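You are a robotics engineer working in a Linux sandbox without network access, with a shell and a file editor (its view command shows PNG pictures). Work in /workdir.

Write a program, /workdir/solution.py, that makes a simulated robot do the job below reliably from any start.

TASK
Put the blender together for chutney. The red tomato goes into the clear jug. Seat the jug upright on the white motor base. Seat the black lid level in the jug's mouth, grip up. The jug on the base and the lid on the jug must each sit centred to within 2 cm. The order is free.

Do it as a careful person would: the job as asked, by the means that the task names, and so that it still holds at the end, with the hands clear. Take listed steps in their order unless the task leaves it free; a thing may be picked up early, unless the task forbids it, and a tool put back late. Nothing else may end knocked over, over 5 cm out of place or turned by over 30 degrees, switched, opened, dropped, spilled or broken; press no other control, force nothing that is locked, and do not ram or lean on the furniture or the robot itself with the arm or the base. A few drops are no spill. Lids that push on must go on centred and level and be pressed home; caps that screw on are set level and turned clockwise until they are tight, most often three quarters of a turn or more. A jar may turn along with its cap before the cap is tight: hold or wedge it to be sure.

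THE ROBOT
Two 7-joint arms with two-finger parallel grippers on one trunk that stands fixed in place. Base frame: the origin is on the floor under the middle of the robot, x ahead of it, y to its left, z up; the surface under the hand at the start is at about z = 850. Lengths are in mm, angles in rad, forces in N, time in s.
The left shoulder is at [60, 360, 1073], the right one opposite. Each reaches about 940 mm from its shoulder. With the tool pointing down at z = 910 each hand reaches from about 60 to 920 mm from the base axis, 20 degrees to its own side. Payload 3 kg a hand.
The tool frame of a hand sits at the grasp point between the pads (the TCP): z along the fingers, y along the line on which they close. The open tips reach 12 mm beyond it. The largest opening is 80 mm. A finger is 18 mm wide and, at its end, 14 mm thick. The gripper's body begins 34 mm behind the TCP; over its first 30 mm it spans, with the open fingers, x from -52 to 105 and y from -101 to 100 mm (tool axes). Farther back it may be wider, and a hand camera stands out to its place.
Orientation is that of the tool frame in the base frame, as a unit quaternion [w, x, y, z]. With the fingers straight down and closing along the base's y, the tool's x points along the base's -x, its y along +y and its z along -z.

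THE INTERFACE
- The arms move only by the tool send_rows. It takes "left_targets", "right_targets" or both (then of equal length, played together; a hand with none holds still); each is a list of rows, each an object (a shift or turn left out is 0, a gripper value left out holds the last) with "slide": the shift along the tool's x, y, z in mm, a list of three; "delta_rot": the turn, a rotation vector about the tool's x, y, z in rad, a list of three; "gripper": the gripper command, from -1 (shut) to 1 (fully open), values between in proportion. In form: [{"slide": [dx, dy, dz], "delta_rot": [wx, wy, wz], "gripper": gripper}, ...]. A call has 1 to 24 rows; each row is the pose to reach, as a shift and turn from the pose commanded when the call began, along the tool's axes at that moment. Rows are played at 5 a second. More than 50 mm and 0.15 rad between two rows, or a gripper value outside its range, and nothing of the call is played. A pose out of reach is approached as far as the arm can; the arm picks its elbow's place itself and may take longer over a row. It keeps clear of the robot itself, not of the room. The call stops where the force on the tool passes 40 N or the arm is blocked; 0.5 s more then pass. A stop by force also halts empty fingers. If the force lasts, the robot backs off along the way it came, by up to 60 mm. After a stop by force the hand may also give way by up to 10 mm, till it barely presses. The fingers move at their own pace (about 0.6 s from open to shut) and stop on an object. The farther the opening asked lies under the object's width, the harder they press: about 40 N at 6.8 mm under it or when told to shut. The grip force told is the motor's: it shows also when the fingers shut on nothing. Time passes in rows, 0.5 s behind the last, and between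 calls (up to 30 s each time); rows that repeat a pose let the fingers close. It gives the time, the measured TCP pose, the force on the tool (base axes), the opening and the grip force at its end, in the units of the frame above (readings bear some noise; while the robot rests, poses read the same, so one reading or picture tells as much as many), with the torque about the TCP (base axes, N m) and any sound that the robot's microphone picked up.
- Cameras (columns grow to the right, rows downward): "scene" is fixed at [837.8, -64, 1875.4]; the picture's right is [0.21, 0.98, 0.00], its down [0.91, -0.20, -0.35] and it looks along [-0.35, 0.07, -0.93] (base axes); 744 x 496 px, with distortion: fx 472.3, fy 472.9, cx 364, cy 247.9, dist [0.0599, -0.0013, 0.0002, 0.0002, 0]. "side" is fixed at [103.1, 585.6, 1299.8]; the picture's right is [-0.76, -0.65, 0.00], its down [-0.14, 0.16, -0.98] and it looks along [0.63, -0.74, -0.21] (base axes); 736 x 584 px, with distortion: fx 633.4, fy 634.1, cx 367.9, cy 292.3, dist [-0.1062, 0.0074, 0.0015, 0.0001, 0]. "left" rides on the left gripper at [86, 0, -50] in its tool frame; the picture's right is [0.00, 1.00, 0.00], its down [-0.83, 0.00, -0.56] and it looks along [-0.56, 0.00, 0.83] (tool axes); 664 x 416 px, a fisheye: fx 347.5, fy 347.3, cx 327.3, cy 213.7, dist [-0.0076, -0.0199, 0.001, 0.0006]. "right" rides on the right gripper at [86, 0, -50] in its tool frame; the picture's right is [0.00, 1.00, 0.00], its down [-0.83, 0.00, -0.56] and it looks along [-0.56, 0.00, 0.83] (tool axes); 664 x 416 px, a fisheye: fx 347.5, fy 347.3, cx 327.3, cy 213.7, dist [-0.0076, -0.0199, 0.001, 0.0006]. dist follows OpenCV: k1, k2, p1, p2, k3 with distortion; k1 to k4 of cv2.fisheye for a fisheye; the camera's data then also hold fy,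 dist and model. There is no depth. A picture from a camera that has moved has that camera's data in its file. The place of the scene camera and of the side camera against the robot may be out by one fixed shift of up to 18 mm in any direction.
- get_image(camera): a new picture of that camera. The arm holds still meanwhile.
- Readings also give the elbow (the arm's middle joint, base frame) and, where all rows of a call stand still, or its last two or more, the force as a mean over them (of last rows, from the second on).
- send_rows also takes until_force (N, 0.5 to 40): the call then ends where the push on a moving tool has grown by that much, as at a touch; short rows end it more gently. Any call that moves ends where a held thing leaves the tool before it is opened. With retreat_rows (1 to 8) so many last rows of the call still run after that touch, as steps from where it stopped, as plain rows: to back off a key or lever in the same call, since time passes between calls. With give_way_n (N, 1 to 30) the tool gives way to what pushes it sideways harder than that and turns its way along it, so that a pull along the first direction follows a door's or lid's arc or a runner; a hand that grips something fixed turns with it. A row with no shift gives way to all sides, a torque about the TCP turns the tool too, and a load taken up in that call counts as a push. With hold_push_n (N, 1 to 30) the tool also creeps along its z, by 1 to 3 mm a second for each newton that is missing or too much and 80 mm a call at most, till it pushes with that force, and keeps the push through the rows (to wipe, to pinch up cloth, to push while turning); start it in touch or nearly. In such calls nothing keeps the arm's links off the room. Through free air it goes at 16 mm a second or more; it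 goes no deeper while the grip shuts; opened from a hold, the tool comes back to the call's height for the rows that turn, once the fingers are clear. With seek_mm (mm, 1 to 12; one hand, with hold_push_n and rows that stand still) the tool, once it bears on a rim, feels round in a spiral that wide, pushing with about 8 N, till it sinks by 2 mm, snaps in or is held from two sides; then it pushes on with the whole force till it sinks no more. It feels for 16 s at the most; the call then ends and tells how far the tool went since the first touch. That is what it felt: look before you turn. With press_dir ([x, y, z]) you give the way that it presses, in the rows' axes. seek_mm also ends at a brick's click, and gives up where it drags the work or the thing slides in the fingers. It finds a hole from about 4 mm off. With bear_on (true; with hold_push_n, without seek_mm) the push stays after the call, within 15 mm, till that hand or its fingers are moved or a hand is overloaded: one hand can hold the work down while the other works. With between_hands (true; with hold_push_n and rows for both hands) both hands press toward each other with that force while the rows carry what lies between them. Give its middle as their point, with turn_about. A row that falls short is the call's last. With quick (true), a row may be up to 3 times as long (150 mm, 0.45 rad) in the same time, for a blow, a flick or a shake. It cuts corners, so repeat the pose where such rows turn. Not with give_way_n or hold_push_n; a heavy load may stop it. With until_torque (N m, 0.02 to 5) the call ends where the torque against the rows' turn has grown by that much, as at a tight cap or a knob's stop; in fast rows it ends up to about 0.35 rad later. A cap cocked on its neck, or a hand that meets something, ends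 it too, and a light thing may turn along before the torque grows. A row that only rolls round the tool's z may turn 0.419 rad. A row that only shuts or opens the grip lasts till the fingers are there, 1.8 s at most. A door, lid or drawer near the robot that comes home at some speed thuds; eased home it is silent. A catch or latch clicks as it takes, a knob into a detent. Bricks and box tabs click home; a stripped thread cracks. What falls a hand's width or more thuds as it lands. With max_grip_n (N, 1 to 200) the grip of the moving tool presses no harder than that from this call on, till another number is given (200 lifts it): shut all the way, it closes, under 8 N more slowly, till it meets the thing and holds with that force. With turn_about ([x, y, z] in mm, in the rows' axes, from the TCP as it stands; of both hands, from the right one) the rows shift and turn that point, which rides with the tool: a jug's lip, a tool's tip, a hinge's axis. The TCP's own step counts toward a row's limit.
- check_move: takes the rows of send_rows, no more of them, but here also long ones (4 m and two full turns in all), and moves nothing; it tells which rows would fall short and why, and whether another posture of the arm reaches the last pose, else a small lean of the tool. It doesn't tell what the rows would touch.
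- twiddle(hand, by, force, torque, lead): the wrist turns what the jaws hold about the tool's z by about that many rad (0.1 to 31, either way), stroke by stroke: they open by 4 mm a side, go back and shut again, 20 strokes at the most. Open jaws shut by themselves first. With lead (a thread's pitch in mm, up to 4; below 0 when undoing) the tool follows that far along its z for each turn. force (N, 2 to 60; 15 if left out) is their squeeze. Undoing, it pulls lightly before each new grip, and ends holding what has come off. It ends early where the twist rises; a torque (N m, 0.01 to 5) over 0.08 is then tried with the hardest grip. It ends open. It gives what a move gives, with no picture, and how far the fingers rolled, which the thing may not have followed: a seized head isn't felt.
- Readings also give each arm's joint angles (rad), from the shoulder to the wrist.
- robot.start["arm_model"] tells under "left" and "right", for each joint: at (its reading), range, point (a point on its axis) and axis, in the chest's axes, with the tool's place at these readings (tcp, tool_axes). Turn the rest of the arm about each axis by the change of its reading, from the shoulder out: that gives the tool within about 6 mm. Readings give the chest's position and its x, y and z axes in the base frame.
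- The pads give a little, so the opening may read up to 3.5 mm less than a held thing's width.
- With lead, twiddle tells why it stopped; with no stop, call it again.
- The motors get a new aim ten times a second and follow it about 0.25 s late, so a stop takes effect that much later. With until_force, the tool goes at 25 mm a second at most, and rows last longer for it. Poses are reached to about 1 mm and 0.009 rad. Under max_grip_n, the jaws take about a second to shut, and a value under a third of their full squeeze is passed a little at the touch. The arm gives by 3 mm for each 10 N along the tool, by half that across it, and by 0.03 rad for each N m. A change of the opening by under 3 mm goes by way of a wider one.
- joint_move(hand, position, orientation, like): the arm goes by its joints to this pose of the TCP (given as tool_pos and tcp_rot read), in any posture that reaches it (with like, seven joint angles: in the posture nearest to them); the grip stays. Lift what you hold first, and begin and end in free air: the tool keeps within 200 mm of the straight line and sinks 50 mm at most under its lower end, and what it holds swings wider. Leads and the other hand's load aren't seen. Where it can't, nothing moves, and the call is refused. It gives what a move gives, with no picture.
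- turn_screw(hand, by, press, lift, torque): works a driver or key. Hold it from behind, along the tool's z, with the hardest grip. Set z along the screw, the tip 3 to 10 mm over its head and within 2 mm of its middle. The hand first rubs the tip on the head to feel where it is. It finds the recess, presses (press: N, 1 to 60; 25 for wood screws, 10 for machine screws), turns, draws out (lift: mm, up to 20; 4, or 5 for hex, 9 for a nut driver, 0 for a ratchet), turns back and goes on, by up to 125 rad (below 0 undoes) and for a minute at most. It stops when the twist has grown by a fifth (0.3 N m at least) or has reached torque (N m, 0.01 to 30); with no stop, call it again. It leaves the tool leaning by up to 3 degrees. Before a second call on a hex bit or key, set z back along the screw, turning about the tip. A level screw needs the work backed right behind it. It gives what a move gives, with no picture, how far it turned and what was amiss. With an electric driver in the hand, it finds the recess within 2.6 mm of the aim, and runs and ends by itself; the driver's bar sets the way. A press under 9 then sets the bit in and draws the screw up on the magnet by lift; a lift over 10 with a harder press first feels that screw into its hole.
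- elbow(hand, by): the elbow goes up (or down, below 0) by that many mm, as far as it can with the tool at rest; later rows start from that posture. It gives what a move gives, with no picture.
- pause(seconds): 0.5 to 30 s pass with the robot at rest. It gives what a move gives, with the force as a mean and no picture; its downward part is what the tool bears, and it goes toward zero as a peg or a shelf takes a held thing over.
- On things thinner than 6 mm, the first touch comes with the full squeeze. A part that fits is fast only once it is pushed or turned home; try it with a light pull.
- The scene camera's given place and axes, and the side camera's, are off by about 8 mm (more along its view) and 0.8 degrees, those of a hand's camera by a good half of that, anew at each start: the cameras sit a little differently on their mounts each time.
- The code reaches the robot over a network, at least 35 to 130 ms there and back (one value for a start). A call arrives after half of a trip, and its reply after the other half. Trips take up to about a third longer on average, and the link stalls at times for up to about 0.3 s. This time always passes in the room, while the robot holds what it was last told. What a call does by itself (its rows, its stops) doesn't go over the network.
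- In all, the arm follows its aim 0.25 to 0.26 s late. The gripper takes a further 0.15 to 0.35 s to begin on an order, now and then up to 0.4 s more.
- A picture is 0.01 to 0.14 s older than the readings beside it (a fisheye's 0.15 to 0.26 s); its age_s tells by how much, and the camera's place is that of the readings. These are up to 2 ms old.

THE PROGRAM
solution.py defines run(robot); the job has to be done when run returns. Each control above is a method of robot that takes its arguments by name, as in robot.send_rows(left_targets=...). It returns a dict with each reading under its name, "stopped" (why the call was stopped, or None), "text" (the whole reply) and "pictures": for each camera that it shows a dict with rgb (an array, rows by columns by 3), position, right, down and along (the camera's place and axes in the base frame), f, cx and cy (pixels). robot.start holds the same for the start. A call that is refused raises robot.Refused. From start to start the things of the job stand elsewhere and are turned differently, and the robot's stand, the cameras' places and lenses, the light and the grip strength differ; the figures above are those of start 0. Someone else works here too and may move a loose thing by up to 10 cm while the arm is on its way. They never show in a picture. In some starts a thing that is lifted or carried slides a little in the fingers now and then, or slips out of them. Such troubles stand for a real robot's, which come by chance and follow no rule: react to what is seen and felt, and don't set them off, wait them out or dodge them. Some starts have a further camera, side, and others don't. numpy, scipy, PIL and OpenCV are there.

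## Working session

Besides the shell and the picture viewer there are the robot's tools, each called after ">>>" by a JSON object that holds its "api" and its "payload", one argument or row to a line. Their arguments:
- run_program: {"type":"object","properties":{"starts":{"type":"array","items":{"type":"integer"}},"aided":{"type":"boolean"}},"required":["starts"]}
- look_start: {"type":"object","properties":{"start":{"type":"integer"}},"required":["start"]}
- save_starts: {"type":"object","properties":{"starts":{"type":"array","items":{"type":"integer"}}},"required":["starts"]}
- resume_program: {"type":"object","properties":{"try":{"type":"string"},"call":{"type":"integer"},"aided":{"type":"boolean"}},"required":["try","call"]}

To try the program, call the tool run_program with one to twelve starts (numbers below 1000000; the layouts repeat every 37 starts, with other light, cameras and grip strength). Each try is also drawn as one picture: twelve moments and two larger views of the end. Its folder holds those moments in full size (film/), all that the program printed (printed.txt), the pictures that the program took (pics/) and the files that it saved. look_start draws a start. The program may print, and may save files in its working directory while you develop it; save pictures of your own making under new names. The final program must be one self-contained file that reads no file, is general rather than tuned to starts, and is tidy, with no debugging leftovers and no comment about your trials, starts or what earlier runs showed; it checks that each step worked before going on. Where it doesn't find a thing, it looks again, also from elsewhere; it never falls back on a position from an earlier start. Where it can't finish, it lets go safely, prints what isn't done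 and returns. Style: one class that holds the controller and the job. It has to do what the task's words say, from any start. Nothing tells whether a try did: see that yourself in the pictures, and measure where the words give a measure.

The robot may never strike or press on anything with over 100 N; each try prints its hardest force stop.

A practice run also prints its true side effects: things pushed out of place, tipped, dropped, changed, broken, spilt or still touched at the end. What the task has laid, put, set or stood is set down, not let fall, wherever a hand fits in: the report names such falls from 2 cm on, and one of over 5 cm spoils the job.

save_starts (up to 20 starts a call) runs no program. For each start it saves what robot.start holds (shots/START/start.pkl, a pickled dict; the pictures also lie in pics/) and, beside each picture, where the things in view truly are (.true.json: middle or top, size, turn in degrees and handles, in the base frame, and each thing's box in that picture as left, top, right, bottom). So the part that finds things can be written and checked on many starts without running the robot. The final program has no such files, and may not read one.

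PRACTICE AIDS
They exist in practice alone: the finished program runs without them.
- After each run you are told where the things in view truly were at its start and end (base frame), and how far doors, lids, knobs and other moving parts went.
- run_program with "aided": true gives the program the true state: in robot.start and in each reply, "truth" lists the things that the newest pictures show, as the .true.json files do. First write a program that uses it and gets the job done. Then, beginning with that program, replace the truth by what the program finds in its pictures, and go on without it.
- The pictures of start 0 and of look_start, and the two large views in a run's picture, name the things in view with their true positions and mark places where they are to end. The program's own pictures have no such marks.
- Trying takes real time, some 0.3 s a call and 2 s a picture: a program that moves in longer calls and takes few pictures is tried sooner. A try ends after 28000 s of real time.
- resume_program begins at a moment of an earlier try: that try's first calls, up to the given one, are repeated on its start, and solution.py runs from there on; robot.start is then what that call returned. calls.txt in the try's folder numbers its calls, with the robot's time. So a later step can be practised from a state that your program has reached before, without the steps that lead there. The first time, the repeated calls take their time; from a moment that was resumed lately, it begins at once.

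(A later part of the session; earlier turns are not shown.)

>>> {"api": "run_program", "payload": {
  "starts": [272,273,274,275,276,277,278,279,280,281,282,283]
}}

```text
start 272: the program ran to its end; ended at 202 s after 115 calls; force stops 0; side effects: none; picture: runs/042_start272/film.png
truly, at the start (base frame, mm): tomato middle [715.0, 200.0, 876.0]; blender jug top [578.0, -81.0, 872.0], turned 0.0 degrees; blender jug middle [603.0, -81.0, 953.0], turned 0.0 degrees; blender's base top [875.0, -165.0, 1000.0], turned 13.0 degrees; blender lid middle [588.0, -273.0, 869.0], turned -66.0 degrees; blender jug's rim top [578.0, -81.0, 1055.0], turned 90.0 degrees
truly, at the end (base frame, mm): tomato middle [876.0, -164.0, 1048.0]; blender jug top [875.0, -165.0, 1022.0], turned 39.0 degrees; blender jug middle [894.0, -149.0, 1103.0], turned 39.0 degrees; blender's base top [875.0, -165.0, 1000.0], turned 13.0 degrees; blender lid middle [876.0, -169.0, 1212.0], turned -36.0 degrees; blender jug's rim top [875.0, -165.0, 1205.0], turned 129.0 degrees
truly, parts that move: kettle lid turns from 0 (shut) to 82 (open) degrees: -0 at the start, -0 to -0 on the way, -0 at the end; kettle switch turns from 0 (shut) to 14 (open) degrees: 0 at the start, 0 to 0 on the way, 0 at the end; kitchen scale tare button slides from 0 (shut) to 2 (open) mm: -0 at the start, -0 to -0 on the way, -0 at the end; timer dial turns from 0 (shut) to 355 (open) degrees: 0 at the start, 0 to 0 on the way, 0 at the end; blender drive turns from 0 (shut) to 180 (open) degrees: -0 at the start, -0 to -0 on the way, 0 at the end; blender speed dial turns from 0 (shut) to 120 (open) degrees: 0 at the start, 0 to 0 on the way, 0 at the end
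The blender is put together.

start 273: the program ran to its end; ended at 237 s after 137 calls; force stops 0; side effects: none; picture: runs/042_start273/film.png
truly, at the start (base frame, mm): tomato middle [531.0, 214.0, 876.0]; blender jug top [609.0, 39.0, 872.0], turned 0.0 degrees; blender jug middle [634.0, 39.0, 953.0], turned 0.0 degrees; blender's base top [819.0, -249.0, 1000.0], turned -32.0 degrees; blender lid middle [611.0, -221.0, 869.0], turned -86.0 degrees; blender jug's rim top [609.0, 39.0, 1055.0], turned 90.0 degrees; kettle lid middle [901.0, 135.0, 1065.0], turned to -0.0 degrees (shut 0.0, open 82.0); blender drive middle [819.0, -249.0, 996.0], turned to -0.0 degrees (shut 0.0, open 180.0); blender speed dial middle [741.0, -200.0, 935.0], turned to 0.0 degrees (shut 0.0, open 120.0)
truly, at the end (base frame, mm): tomato middle [822.0, -249.0, 1048.0]; blender jug top [819.0, -250.0, 1022.0], turned 24.0 degrees; blender jug middle [842.0, -239.0, 1103.0], turned 24.0 degrees; blender's base top [819.0, -249.0, 1000.0], turned -32.0 degrees; blender lid middle [819.0, -249.0, 1212.0], turned -86.0 degrees; blender jug's rim top [819.0, -250.0, 1205.0], turned 114.0 degrees
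truly, parts that move: kettle lid turns from 0 (shut) to 82 (open) degrees: -0 at the start, -0 to -0 on the way, -0 at the end; blender drive turns from 0 (shut) to 180 (open) degrees: -0 at the start, -0 to -0 on the way, -0 at the end; blender speed dial turns from 0 (shut) to 120 (open) degrees: 0 at the start, 0 to 0 on the way, 0 at the end; kitchen scale tare button slides from 0 (shut) to 2 (open) mm: -0 at the start, -0 to -0 on the way, -0 at the end; kettle switch turns from 0 (shut) to 14 (open) degrees: 0 at the start, 0 to 0 on the way, 0 at the end; timer dial turns from 0 (shut) to 355 (open) degrees: 0 at the start, 0 to 0 on the way, 0 at the end
The blender is put together.

start 274: the program ran to its end; ended at 216 s after 116 calls; force stops 0; side effects: none; picture: runs/042_start274/film.png
truly, at the start (base frame, mm): tomato middle [782.0, 219.0, 876.0]; blender jug top [723.0, 11.0, 872.0], turned 0.0 degrees; blender jug middle [748.0, 11.0, 953.0], turned 0.0 degrees; blender's base top [938.0, -194.0, 1000.0], turned -98.0 degrees; blender lid middle [655.0, -269.0, 869.0], turned -102.0 degrees; blender jug's rim top [723.0, 11.0, 1055.0], turned 90.0 degrees
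truly, at the end (base frame, mm): tomato middle [943.0, -191.0, 1048.0]; blender jug top [938.0, -194.0, 1022.0], turned 20.0 degrees; blender jug middle [961.0, -185.0, 1103.0], turned 20.0 degrees; blender's base top [938.0, -194.0, 1000.0], turned -98.0 degrees; blender lid middle [938.0, -194.0, 1212.0], turned -2.0 degrees; blender jug's rim top [938.0, -194.0, 1205.0], turned 110.0 degrees
truly, parts that move: kettle lid turns from 0 (shut) to 82 (open) degrees: -0 at the start, -0 to -0 on the way, -0 at the end; kettle switch turns from 0 (shut) to 14 (open) degrees: 0 at the start, 0 to 0 on the way, 0 at the end; timer dial turns from 0 (shut) to 355 (open) degrees: 0 at the start, 0 to 0 on the way, 0 at the end; kitchen scale tare button slides from 0 (shut) to 2 (open) mm: -0 at the start, -0 to -0 on the way, -0 at the end; blender speed dial turns from 0 (shut) to 120 (open) degrees: 0 at the start, 0 to 0 on the way, 0 at the end; blender drive turns from 0 (shut) to 180 (open) degrees: -0 at the start, -0 to -0 on the way, 0 at the end
The blender is put together.

start 275: the program ran to its end; ended at 258 s after 145 calls; force stops 0; side effects: none; picture: runs/042_start275/film.png
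truly, at the start (base frame, mm): tomato middle [522.0, 178.0, 876.0]; blender jug top [600.0, 61.0, 872.0], turned 0.0 degrees; blender jug middle [625.0, 61.0, 953.0], turned 0.0 degrees; blender's base top [853.0, -240.0, 1000.0], turned -117.0 degrees; blender lid middle [584.0, -182.0, 869.0], turned 119.0 degrees; blender jug's rim top [600.0, 61.0, 1055.0], turned 90.0 degrees
truly, at the end (base frame, mm): tomato middle [858.0, -229.0, 1048.0]; blender jug top [854.0, -240.0, 1022.0], turned 19.0 degrees; blender jug middle [877.0, -232.0, 1103.0], turned 19.0 degrees; blender's base top [853.0, -240.0, 1000.0], turned -117.0 degrees; blender lid middle [854.0, -243.0, 1212.0], turned 119.0 degrees; blender jug's rim top [854.0, -240.0, 1205.0], turned 109.0 degrees
truly, parts that move: kitchen scale tare button slides from 0 (shut) to 2 (open) mm: -0 at the start, -0 to -0 on the way, -0 at the end; kettle lid turns from 0 (shut) to 82 (open) degrees: -0 at the start, -0 to -0 on the way, -0 at the end; kettle switch turns from 0 (shut) to 14 (open) degrees: 0 at the start, 0 to 0 on the way, 0 at the end; timer dial turns from 0 (shut) to 355 (open) degrees: 0 at the start, 0 to 0 on the way, 0 at the end; blender speed dial turns from 0 (shut) to 120 (open) degrees: 0 at the start, 0 to 0 on the way, 0 at the end; blender drive turns from 0 (shut) to 180 (open) degrees: 0.5 at the start, 0.5 to 0.5 on the way, 0.5 at the end
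Setback: the jug slid in the fingers.
The blender is put together.

start 276: the program ran to its end; ended at 196 s after 112 calls; force stops 0; side effects: none; picture: runs/042_start276/film.png
truly, at the start (base frame, mm): tomato middle [618.0, 96.0, 876.0]; blender jug top [551.0, -92.0, 872.0], turned 0.0 degrees; blender jug middle [576.0, -92.0, 953.0], turned 0.0 degrees; blender's base top [854.0, -252.0, 1000.0], turned -100.0 degrees; blender lid middle [566.0, -270.0, 869.0], turned -70.0 degrees; blender jug's rim top [551.0, -92.0, 1055.0], turned 90.0 degrees
truly, at the end (base frame, mm): tomato middle [855.0, -255.0, 1048.0]; blender jug top [854.0, -253.0, 1022.0], turned 20.0 degrees; blender jug middle [877.0, -244.0, 1103.0], turned 20.0 degrees; blender's base top [854.0, -252.0, 1000.0], turned -100.0 degrees; blender lid middle [853.0, -255.0, 1212.0], turned -71.0 degrees; blender jug's rim top [854.0, -253.0, 1205.0], turned 110.0 degrees
truly, parts that move: kettle lid turns from 0 (shut) to 82 (open) degrees: -0 at the start, -0 to -0 on the way, -0 at the end; kettle switch turns from 0 (shut) to 14 (open) degrees: 0 at the start, 0 to 0 on the way, 0 at the end; kitchen scale tare button slides from 0 (shut) to 2 (open) mm: -0 at the start, -0 to -0 on the way, -0 at the end; blender speed dial turns from 0 (shut) to 120 (open) degrees: 0 at the start, 0 to 0 on the way, 0 at the end; timer dial turns from 0 (shut) to 355 (open) degrees: 0 at the start, 0 to 0 on the way, 0 at the end; blender drive turns from 0 (shut) to 180 (open) degrees: -0 at the start, -0 to -0 on the way, 0 at the end
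The blender is put together.

start 277: the program ran to its end; ended at 195 s after 107 calls; force stops 0; side effects: none; picture: runs/042_start277/film.png
truly, at the start (base frame, mm): tomato middle [697.0, -339.0, 876.0]; blender jug top [421.0, -387.0, 872.0], turned -45.0 degrees; blender jug middle [439.0, -405.0, 953.0], turned -45.0 degrees; blender's base top [393.0, -697.0, 1000.0], turned -28.0 degrees; blender lid middle [286.0, -525.0, 869.0], turned 136.0 degrees; blender jug's rim top [421.0, -388.0, 1055.0], turned 45.0 degrees; blender drive middle [393.0, -697.0, 996.0], turned to -0.0 degrees (shut 0.0, open 180.0); blender speed dial middle [312.0, -653.0, 935.0], turned to 0.0 degrees (shut 0.0, open 120.0)
truly, at the end (base frame, mm): tomato middle [398.0, -697.0, 1048.0]; blender jug top [393.0, -697.0, 1022.0], turned -35.0 degrees; blender jug middle [413.0, -711.0, 1103.0], turned -35.0 degrees; blender's base top [393.0, -697.0, 1000.0], turned -28.0 degrees; blender lid middle [393.0, -697.0, 1212.0], turned 140.0 degrees; blender jug's rim top [393.0, -697.0, 1205.0], turned 55.0 degrees; kettle lid middle [767.0, -506.0, 1065.0], turned to -0.0 degrees (shut 0.0, open 82.0)
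truly, parts that move: blender drive turns from 0 (shut) to 180 (open) degrees: -0 at the start, -0 to -0 on the way, 0 at the end; blender speed dial turns from 0 (shut) to 120 (open) degrees: 0 at the start, 0 to 0 on the way, 0 at the end; kettle lid turns from 0 (shut) to 82 (open) degrees: -0 at the start, -0 to -0 on the way, -0 at the end; kettle switch turns from 0 (shut) to 14 (open) degrees: 0 at the start, 0 to 0 on the way, 0 at the end; timer dial turns from 0 (shut) to 355 (open) degrees: 0 at the start, 0 to 0 on the way, 0 at the end; kitchen scale tare button slides from 0 (shut) to 2 (open) mm: -0 at the start, -0 to -0 on the way, -0 at the end
The blender is put together.

start 278: the program ran to its end; ended at 206 s after 117 calls; force stops 0; side effects: none; picture: runs/042_start278/film.png
truly, at the start (base frame, mm): tomato middle [698.0, 184.0, 876.0]; blender jug top [674.0, -15.0, 872.0], turned 0.0 degrees; blender jug middle [699.0, -15.0, 953.0], turned 0.0 degrees; blender's base top [930.0, -216.0, 1000.0], turned 6.0 degrees; blender lid middle [569.0, -270.0, 869.0], turned -180.0 degrees; blender jug's rim top [674.0, -15.0, 1055.0], turned 90.0 degrees
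truly, at the end (base frame, mm): tomato middle [932.0, -216.0, 1048.0]; blender jug top [930.0, -216.0, 1022.0], turned 30.0 degrees; blender jug middle [951.0, -203.0, 1103.0], turned 30.0 degrees; blender's base top [930.0, -216.0, 1000.0], turned 6.0 degrees; blender lid middle [929.0, -217.0, 1212.0], turned -159.0 degrees; blender jug's rim top [930.0, -216.0, 1205.0], turned 120.0 degrees
truly, parts that move: kettle lid turns from 0 (shut) to 82 (open) degrees: -0 at the start, -0 to -0 on the way, -0 at the end; kettle switch turns from 0 (shut) to 14 (open) degrees: 0 at the start, 0 to 0 on the way, 0 at the end; kitchen scale tare button slides from 0 (shut) to 2 (open) mm: -0 at the start, -0 to -0 on the way, -0 at the end; timer dial turns from 0 (shut) to 355 (open) degrees: 0 at the start, 0 to 0 on the way, 0 at the end; blender speed dial turns from 0 (shut) to 120 (open) degrees: 0 at the start, 0 to 0 on the way, 0 at the end; blender drive turns from 0 (shut) to 180 (open) degrees: -4.9 at the start, -4.9 to -4.9 on the way, -4.9 at the end
The blender is put together.

start 279: the program ran to its end; ended at 204 s after 116 calls; force stops 0; side effects: none; picture: runs/042_start279/film.png
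truly, at the start (base frame, mm): tomato middle [644.0, 187.0, 876.0]; blender jug top [614.0, 61.0, 872.0], turned 0.0 degrees; blender jug middle [639.0, 61.0, 953.0], turned 0.0 degrees; blender's base top [883.0, -131.0, 1000.0], turned 7.0 degrees; blender lid middle [605.0, -224.0, 869.0], turned -85.0 degrees; blender jug's rim top [614.0, 61.0, 1055.0], turned 90.0 degrees; kitchen scale tare button middle [594.0, 345.0, 869.0], slid to -0.0 (shut 0.0, open 2.0)
truly, at the end (base frame, mm): tomato middle [893.0, -113.0, 1053.0]; blender jug top [883.0, -132.0, 1022.0], turned 21.0 degrees; blender jug middle [906.0, -122.0, 1103.0], turned 21.0 degrees; blender's base top [883.0, -131.0, 1000.0], turned 7.0 degrees; blender lid middle [884.0, -132.0, 1212.0], turned -64.0 degrees; blender jug's rim top [883.0, -132.0, 1205.0], turned 111.0 degrees
truly, parts that move: kitchen scale tare button slides from 0 (shut) to 2 (open) mm: -0 at the start, -0 to -0 on the way, -0 at the end; kettle lid turns from 0 (shut) to 82 (open) degrees: -0 at the start, -0 to -0 on the way, -0 at the end; kettle switch turns from 0 (shut) to 14 (open) degrees: 0 at the start, 0 to 0 on the way, 0 at the end; timer dial turns from 0 (shut) to 355 (open) degrees: 0 at the start, 0 to 0 on the way, 0 at the end; blender speed dial turns from 0 (shut) to 120 (open) degrees: 0 at the start, 0 to 0 on the way, 0 at the end; blender drive turns from 0 (shut) to 180 (open) degrees: -0 at the start, -0 to -0 on the way, -0 at the end
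The blender is put together.

start 280: the program ran to its end; ended at 204 s after 113 calls; force stops 0; side effects: none; picture: runs/042_start280/film.png
truly, at the start (base frame, mm): tomato middle [691.0, 199.0, 876.0]; blender jug top [575.0, 57.0, 872.0], turned 0.0 degrees; blender jug middle [600.0, 57.0, 953.0], turned 0.0 degrees; blender's base top [775.0, -273.0, 1000.0], turned 97.0 degrees; blender lid middle [564.0, -142.0, 869.0], turned -111.0 degrees; blender jug's rim top [575.0, 57.0, 1055.0], turned 90.0 degrees
truly, at the end (base frame, mm): tomato middle [770.0, -272.0, 1048.0]; blender jug top [774.0, -272.0, 1022.0], turned -110.0 degrees; blender jug middle [766.0, -296.0, 1103.0], turned -110.0 degrees; blender's base top [775.0, -273.0, 1000.0], turned 97.0 degrees; blender lid middle [776.0, -269.0, 1212.0], turned -111.0 degrees; blender jug's rim top [774.0, -272.0, 1205.0], turned -20.0 degrees
truly, parts that move: kettle lid turns from 0 (shut) to 82 (open) degrees: -0 at the start, -0 to -0 on the way, -0 at the end; kettle switch turns from 0 (shut) to 14 (open) degrees: 0 at the start, 0 to 0 on the way, 0 at the end; kitchen scale tare button slides from 0 (shut) to 2 (open) mm: -0 at the start, -0 to -0 on the way, -0 at the end; timer dial turns from 0 (shut) to 355 (open) degrees: 0 at the start, 0 to 0 on the way, 0 at the end; blender drive turns from 0 (shut) to 180 (open) degrees: -0.1 at the start, -0.1 to -0.1 on the way, -0.1 at the end; blender speed dial turns from 0 (shut) to 120 (open) degrees: 0 at the start, 0 to 0 on the way, 0 at the end
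The blender is put together.

start 281: the program ran to its end; ended at 215 s after 123 calls; force stops 0; side effects: none; picture: runs/042_start281/film.png
truly, at the start (base frame, mm): tomato middle [672.0, 115.0, 876.0]; blender jug top [564.0, -88.0, 872.0], turned 0.0 degrees; blender jug middle [589.0, -88.0, 953.0], turned 0.0 degrees; blender's base top [848.0, -235.0, 1000.0], turned -5.0 degrees; blender lid middle [597.0, -277.0, 869.0], turned -110.0 degrees; blender jug's rim top [564.0, -88.0, 1055.0], turned 90.0 degrees
truly, at the end (base frame, mm): tomato middle [851.0, -236.0, 1048.0]; blender jug top [848.0, -235.0, 1022.0], turned 20.0 degrees; blender jug middle [872.0, -227.0, 1103.0], turned 20.0 degrees; blender's base top [848.0, -235.0, 1000.0], turned -5.0 degrees; blender lid middle [847.0, -238.0, 1212.0], turned -108.0 degrees; blender jug's rim top [848.0, -235.0, 1205.0], turned 110.0 degrees
truly, parts that move: kettle lid turns from 0 (shut) to 82 (open) degrees: -0 at the start, -0 to -0 on the way, -0 at the end; kettle switch turns from 0 (shut) to 14 (open) degrees: 0 at the start, 0 to 0 on the way, 0 at the end; kitchen scale tare button slides from 0 (shut) to 2 (open) mm: -0 at the start, -0 to -0 on the way, -0 at the end; timer dial turns from 0 (shut) to 355 (open) degrees: 0 at the start, 0 to 0 on the way, 0 at the end; blender speed dial turns from 0 (shut) to 120 (open) degrees: 0 at the start, 0 to 0 on the way, 0 at the end; blender drive turns from 0 (shut) to 180 (open) degrees: -0 at the start, -0 to -0 on the way, -0 at the end
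Setback: the lid is no longer where it was.
The blender is put together.

start 282: the program ran to its end; ended at 201 s after 112 calls; force stops 0; side effects: none; picture: runs/042_start282/film.png
truly, at the start (base frame, mm): tomato middle [619.0, 249.0, 876.0]; blender jug top [627.0, 106.0, 872.0], turned 0.0 degrees; blender jug middle [652.0, 106.0, 953.0], turned 0.0 degrees; blender's base top [854.0, -228.0, 1000.0], turned 71.0 degrees; blender lid middle [583.0, -191.0, 869.0], turned -53.0 degrees; blender jug's rim top [627.0, 106.0, 1055.0], turned 90.0 degrees; kettle lid middle [901.0, 135.0, 1065.0], turned to -0.0 degrees (shut 0.0, open 82.0); kitchen scale tare button middle [594.0, 345.0, 869.0], slid to -0.0 (shut 0.0, open 2.0)
truly, at the end (base frame, mm): tomato middle [859.0, -219.0, 1048.0]; blender jug top [854.0, -228.0, 1022.0], turned 11.0 degrees; blender jug middle [879.0, -223.0, 1103.0], turned 11.0 degrees; blender's base top [854.0, -228.0, 1000.0], turned 71.0 degrees; blender lid middle [855.0, -226.0, 1212.0], turned -52.0 degrees; blender jug's rim top [854.0, -228.0, 1205.0], turned 101.0 degrees
truly, parts that move: kettle lid turns from 0 (shut) to 82 (open) degrees: -0 at the start, -0 to -0 on the way, -0 at the end; kitchen scale tare button slides from 0 (shut) to 2 (open) mm: -0 at the start, -0 to -0 on the way, -0 at the end; kettle switch turns from 0 (shut) to 14 (open) degrees: 0 at the start, 0 to 0 on the way, 0 at the end; timer dial turns from 0 (shut) to 355 (open) degrees: 0 at the start, 0 to 0 on the way, 0 at the end; blender drive turns from 0 (shut) to 180 (open) degrees: -0 at the start, -0 to -0 on the way, 0 at the end; blender speed dial turns from 0 (shut) to 120 (open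) degrees: 0 at the start, 0 to 0 on the way, 0 at the end
The blender is put together.

start 283: the program ran to its end; ended at 201 s after 118 calls; force stops 0; side effects: none; picture: runs/042_start283/film.png
truly, at the start (base frame, mm): tomato middle [537.0, 216.0, 876.0]; blender jug top [605.0, 5.0, 872.0], turned 0.0 degrees; blender jug middle [630.0, 5.0, 953.0], turned 0.0 degrees; blender's base top [834.0, -208.0, 1000.0], turned 25.0 degrees; blender lid middle [608.0, -227.0, 869.0], turned 150.0 degrees; blender jug's rim top [605.0, 5.0, 1055.0], turned 90.0 degrees; blender speed dial middle [750.0, -247.0, 935.0], turned to 0.0 degrees (shut 0.0, open 120.0); blender drive middle [834.0, -208.0, 996.0], turned to -0.0 degrees (shut 0.0, open 180.0)
truly, at the end (base frame, mm): tomato middle [834.0, -210.0, 1048.0]; blender jug top [833.0, -208.0, 1022.0], turned 20.0 degrees; blender jug middle [857.0, -200.0, 1103.0], turned 20.0 degrees; blender's base top [834.0, -208.0, 1000.0], turned 25.0 degrees; blender lid middle [831.0, -209.0, 1212.0], turned 150.0 degrees; blender jug's rim top [833.0, -208.0, 1205.0], turned 110.0 degrees
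truly, parts that move: blender speed dial turns from 0 (shut) to 120 (open) degrees: 0 at the start, 0 to 0 on the way, 0 at the end; blender drive turns from 0 (shut) to 180 (open) degrees: -0 at the start, -0 to -0 on the way, -0 at the end; kitchen scale tare button slides from 0 (shut) to 2 (open) mm: -0 at the start, -0 to -0 on the way, -0 at the end; kettle lid turns from 0 (shut) to 82 (open) degrees: -0 at the start, -0 to -0 on the way, -0 at the end; kettle switch turns from 0 (shut) to 14 (open) degrees: 0 at the start, 0 to 0 on the way, 0 at the end; timer dial turns from 0 (shut) to 355 (open) degrees: 0 at the start, 0 to 0 on the way, 0 at the end
The blender is put together.
```

```bash
cd /workdir; cmp solution.py runs/042_start283/solution.py && echo "same file as tried"; grep -n -i -E "truth|pickle|debug|open\(|print\(" solution.py; grep -c "^class " solution.py; python - <<'E'
import cv2, numpy as np
r=[]
for s in range(272,284):
    im=cv2.imread(f'/workdir/runs/042_start{s}/film.png')[600:1000,0:640]
    im=cv2.resize(im,(440,275),interpolation=cv2.INTER_AREA); cv2.putText(im,str(s),(18,20),0,0.6,(0,255,255),2); r.append(im)
cv2.imwrite('/workdir/viz/ends042.png',np.vstack([np.hstack(r[k:k+3]) for k in range(0,12,3)]))
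E
grep -H Setback runs/042_*/printed.txt
```

```text
same file as tried
927:                print(f"The {name} is nowhere to be seen standing.")
1178:                print(f"Setback: {setback}.")
1184:            print(f"Not done: the {name} is not seen in its place with the {STEPS[name]['support']}.")
1186:            print("The blender is put together.")
1
runs/042_start275/printed.txt:Setback: the jug slid in the fingers.
runs/042_start281/printed.txt:Setback: the lid is no longer where it was.
```

View /workdir/viz/ends042.png

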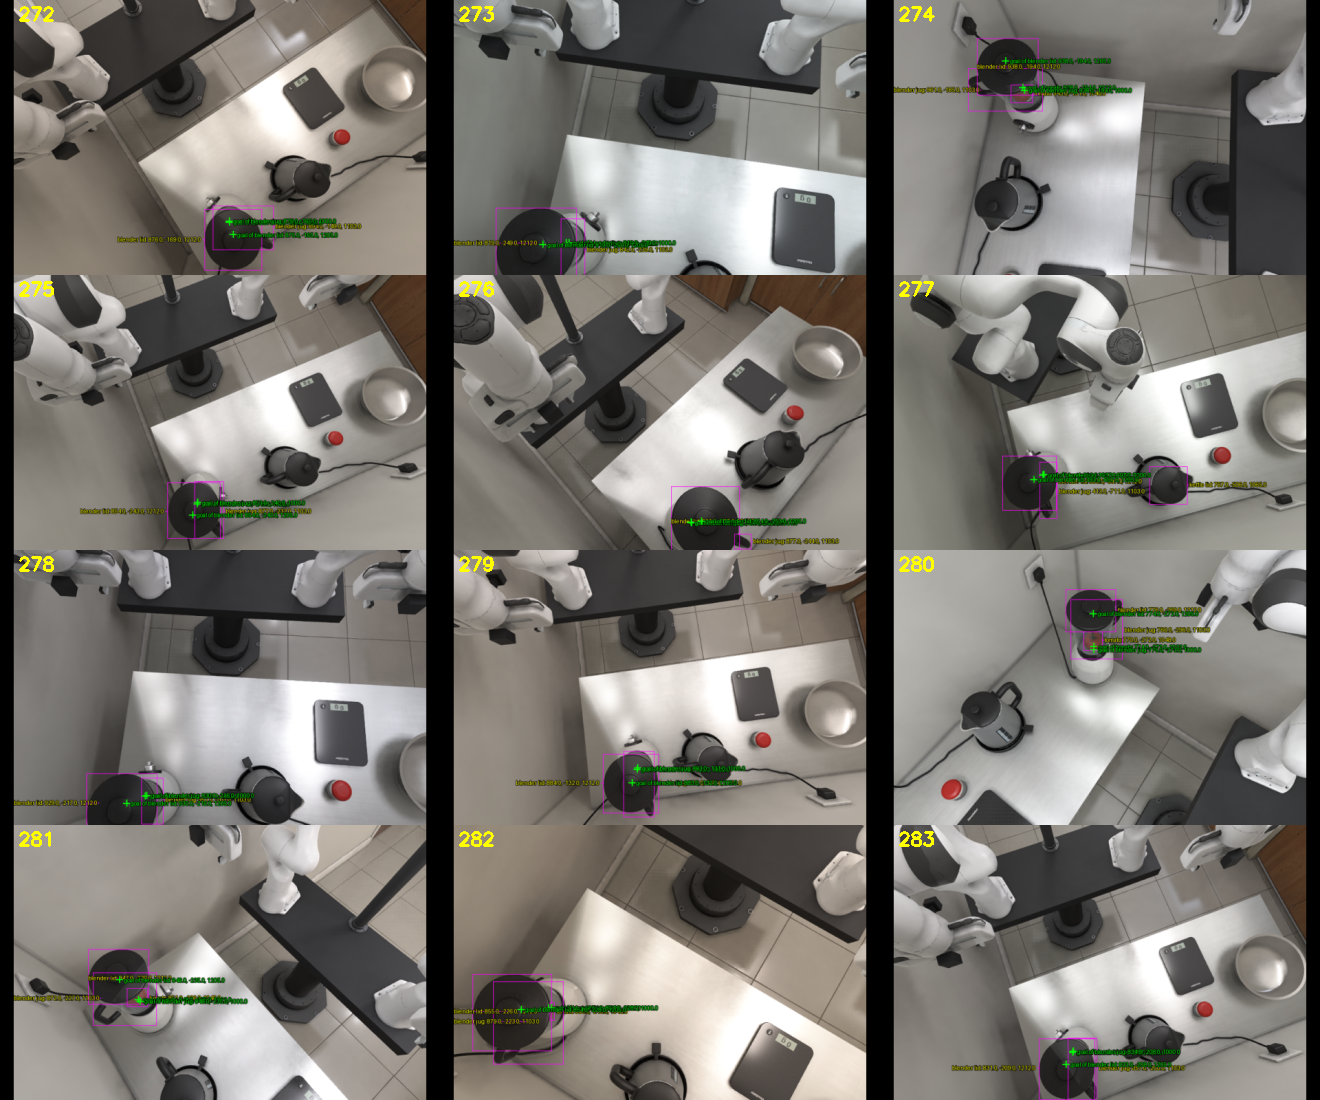

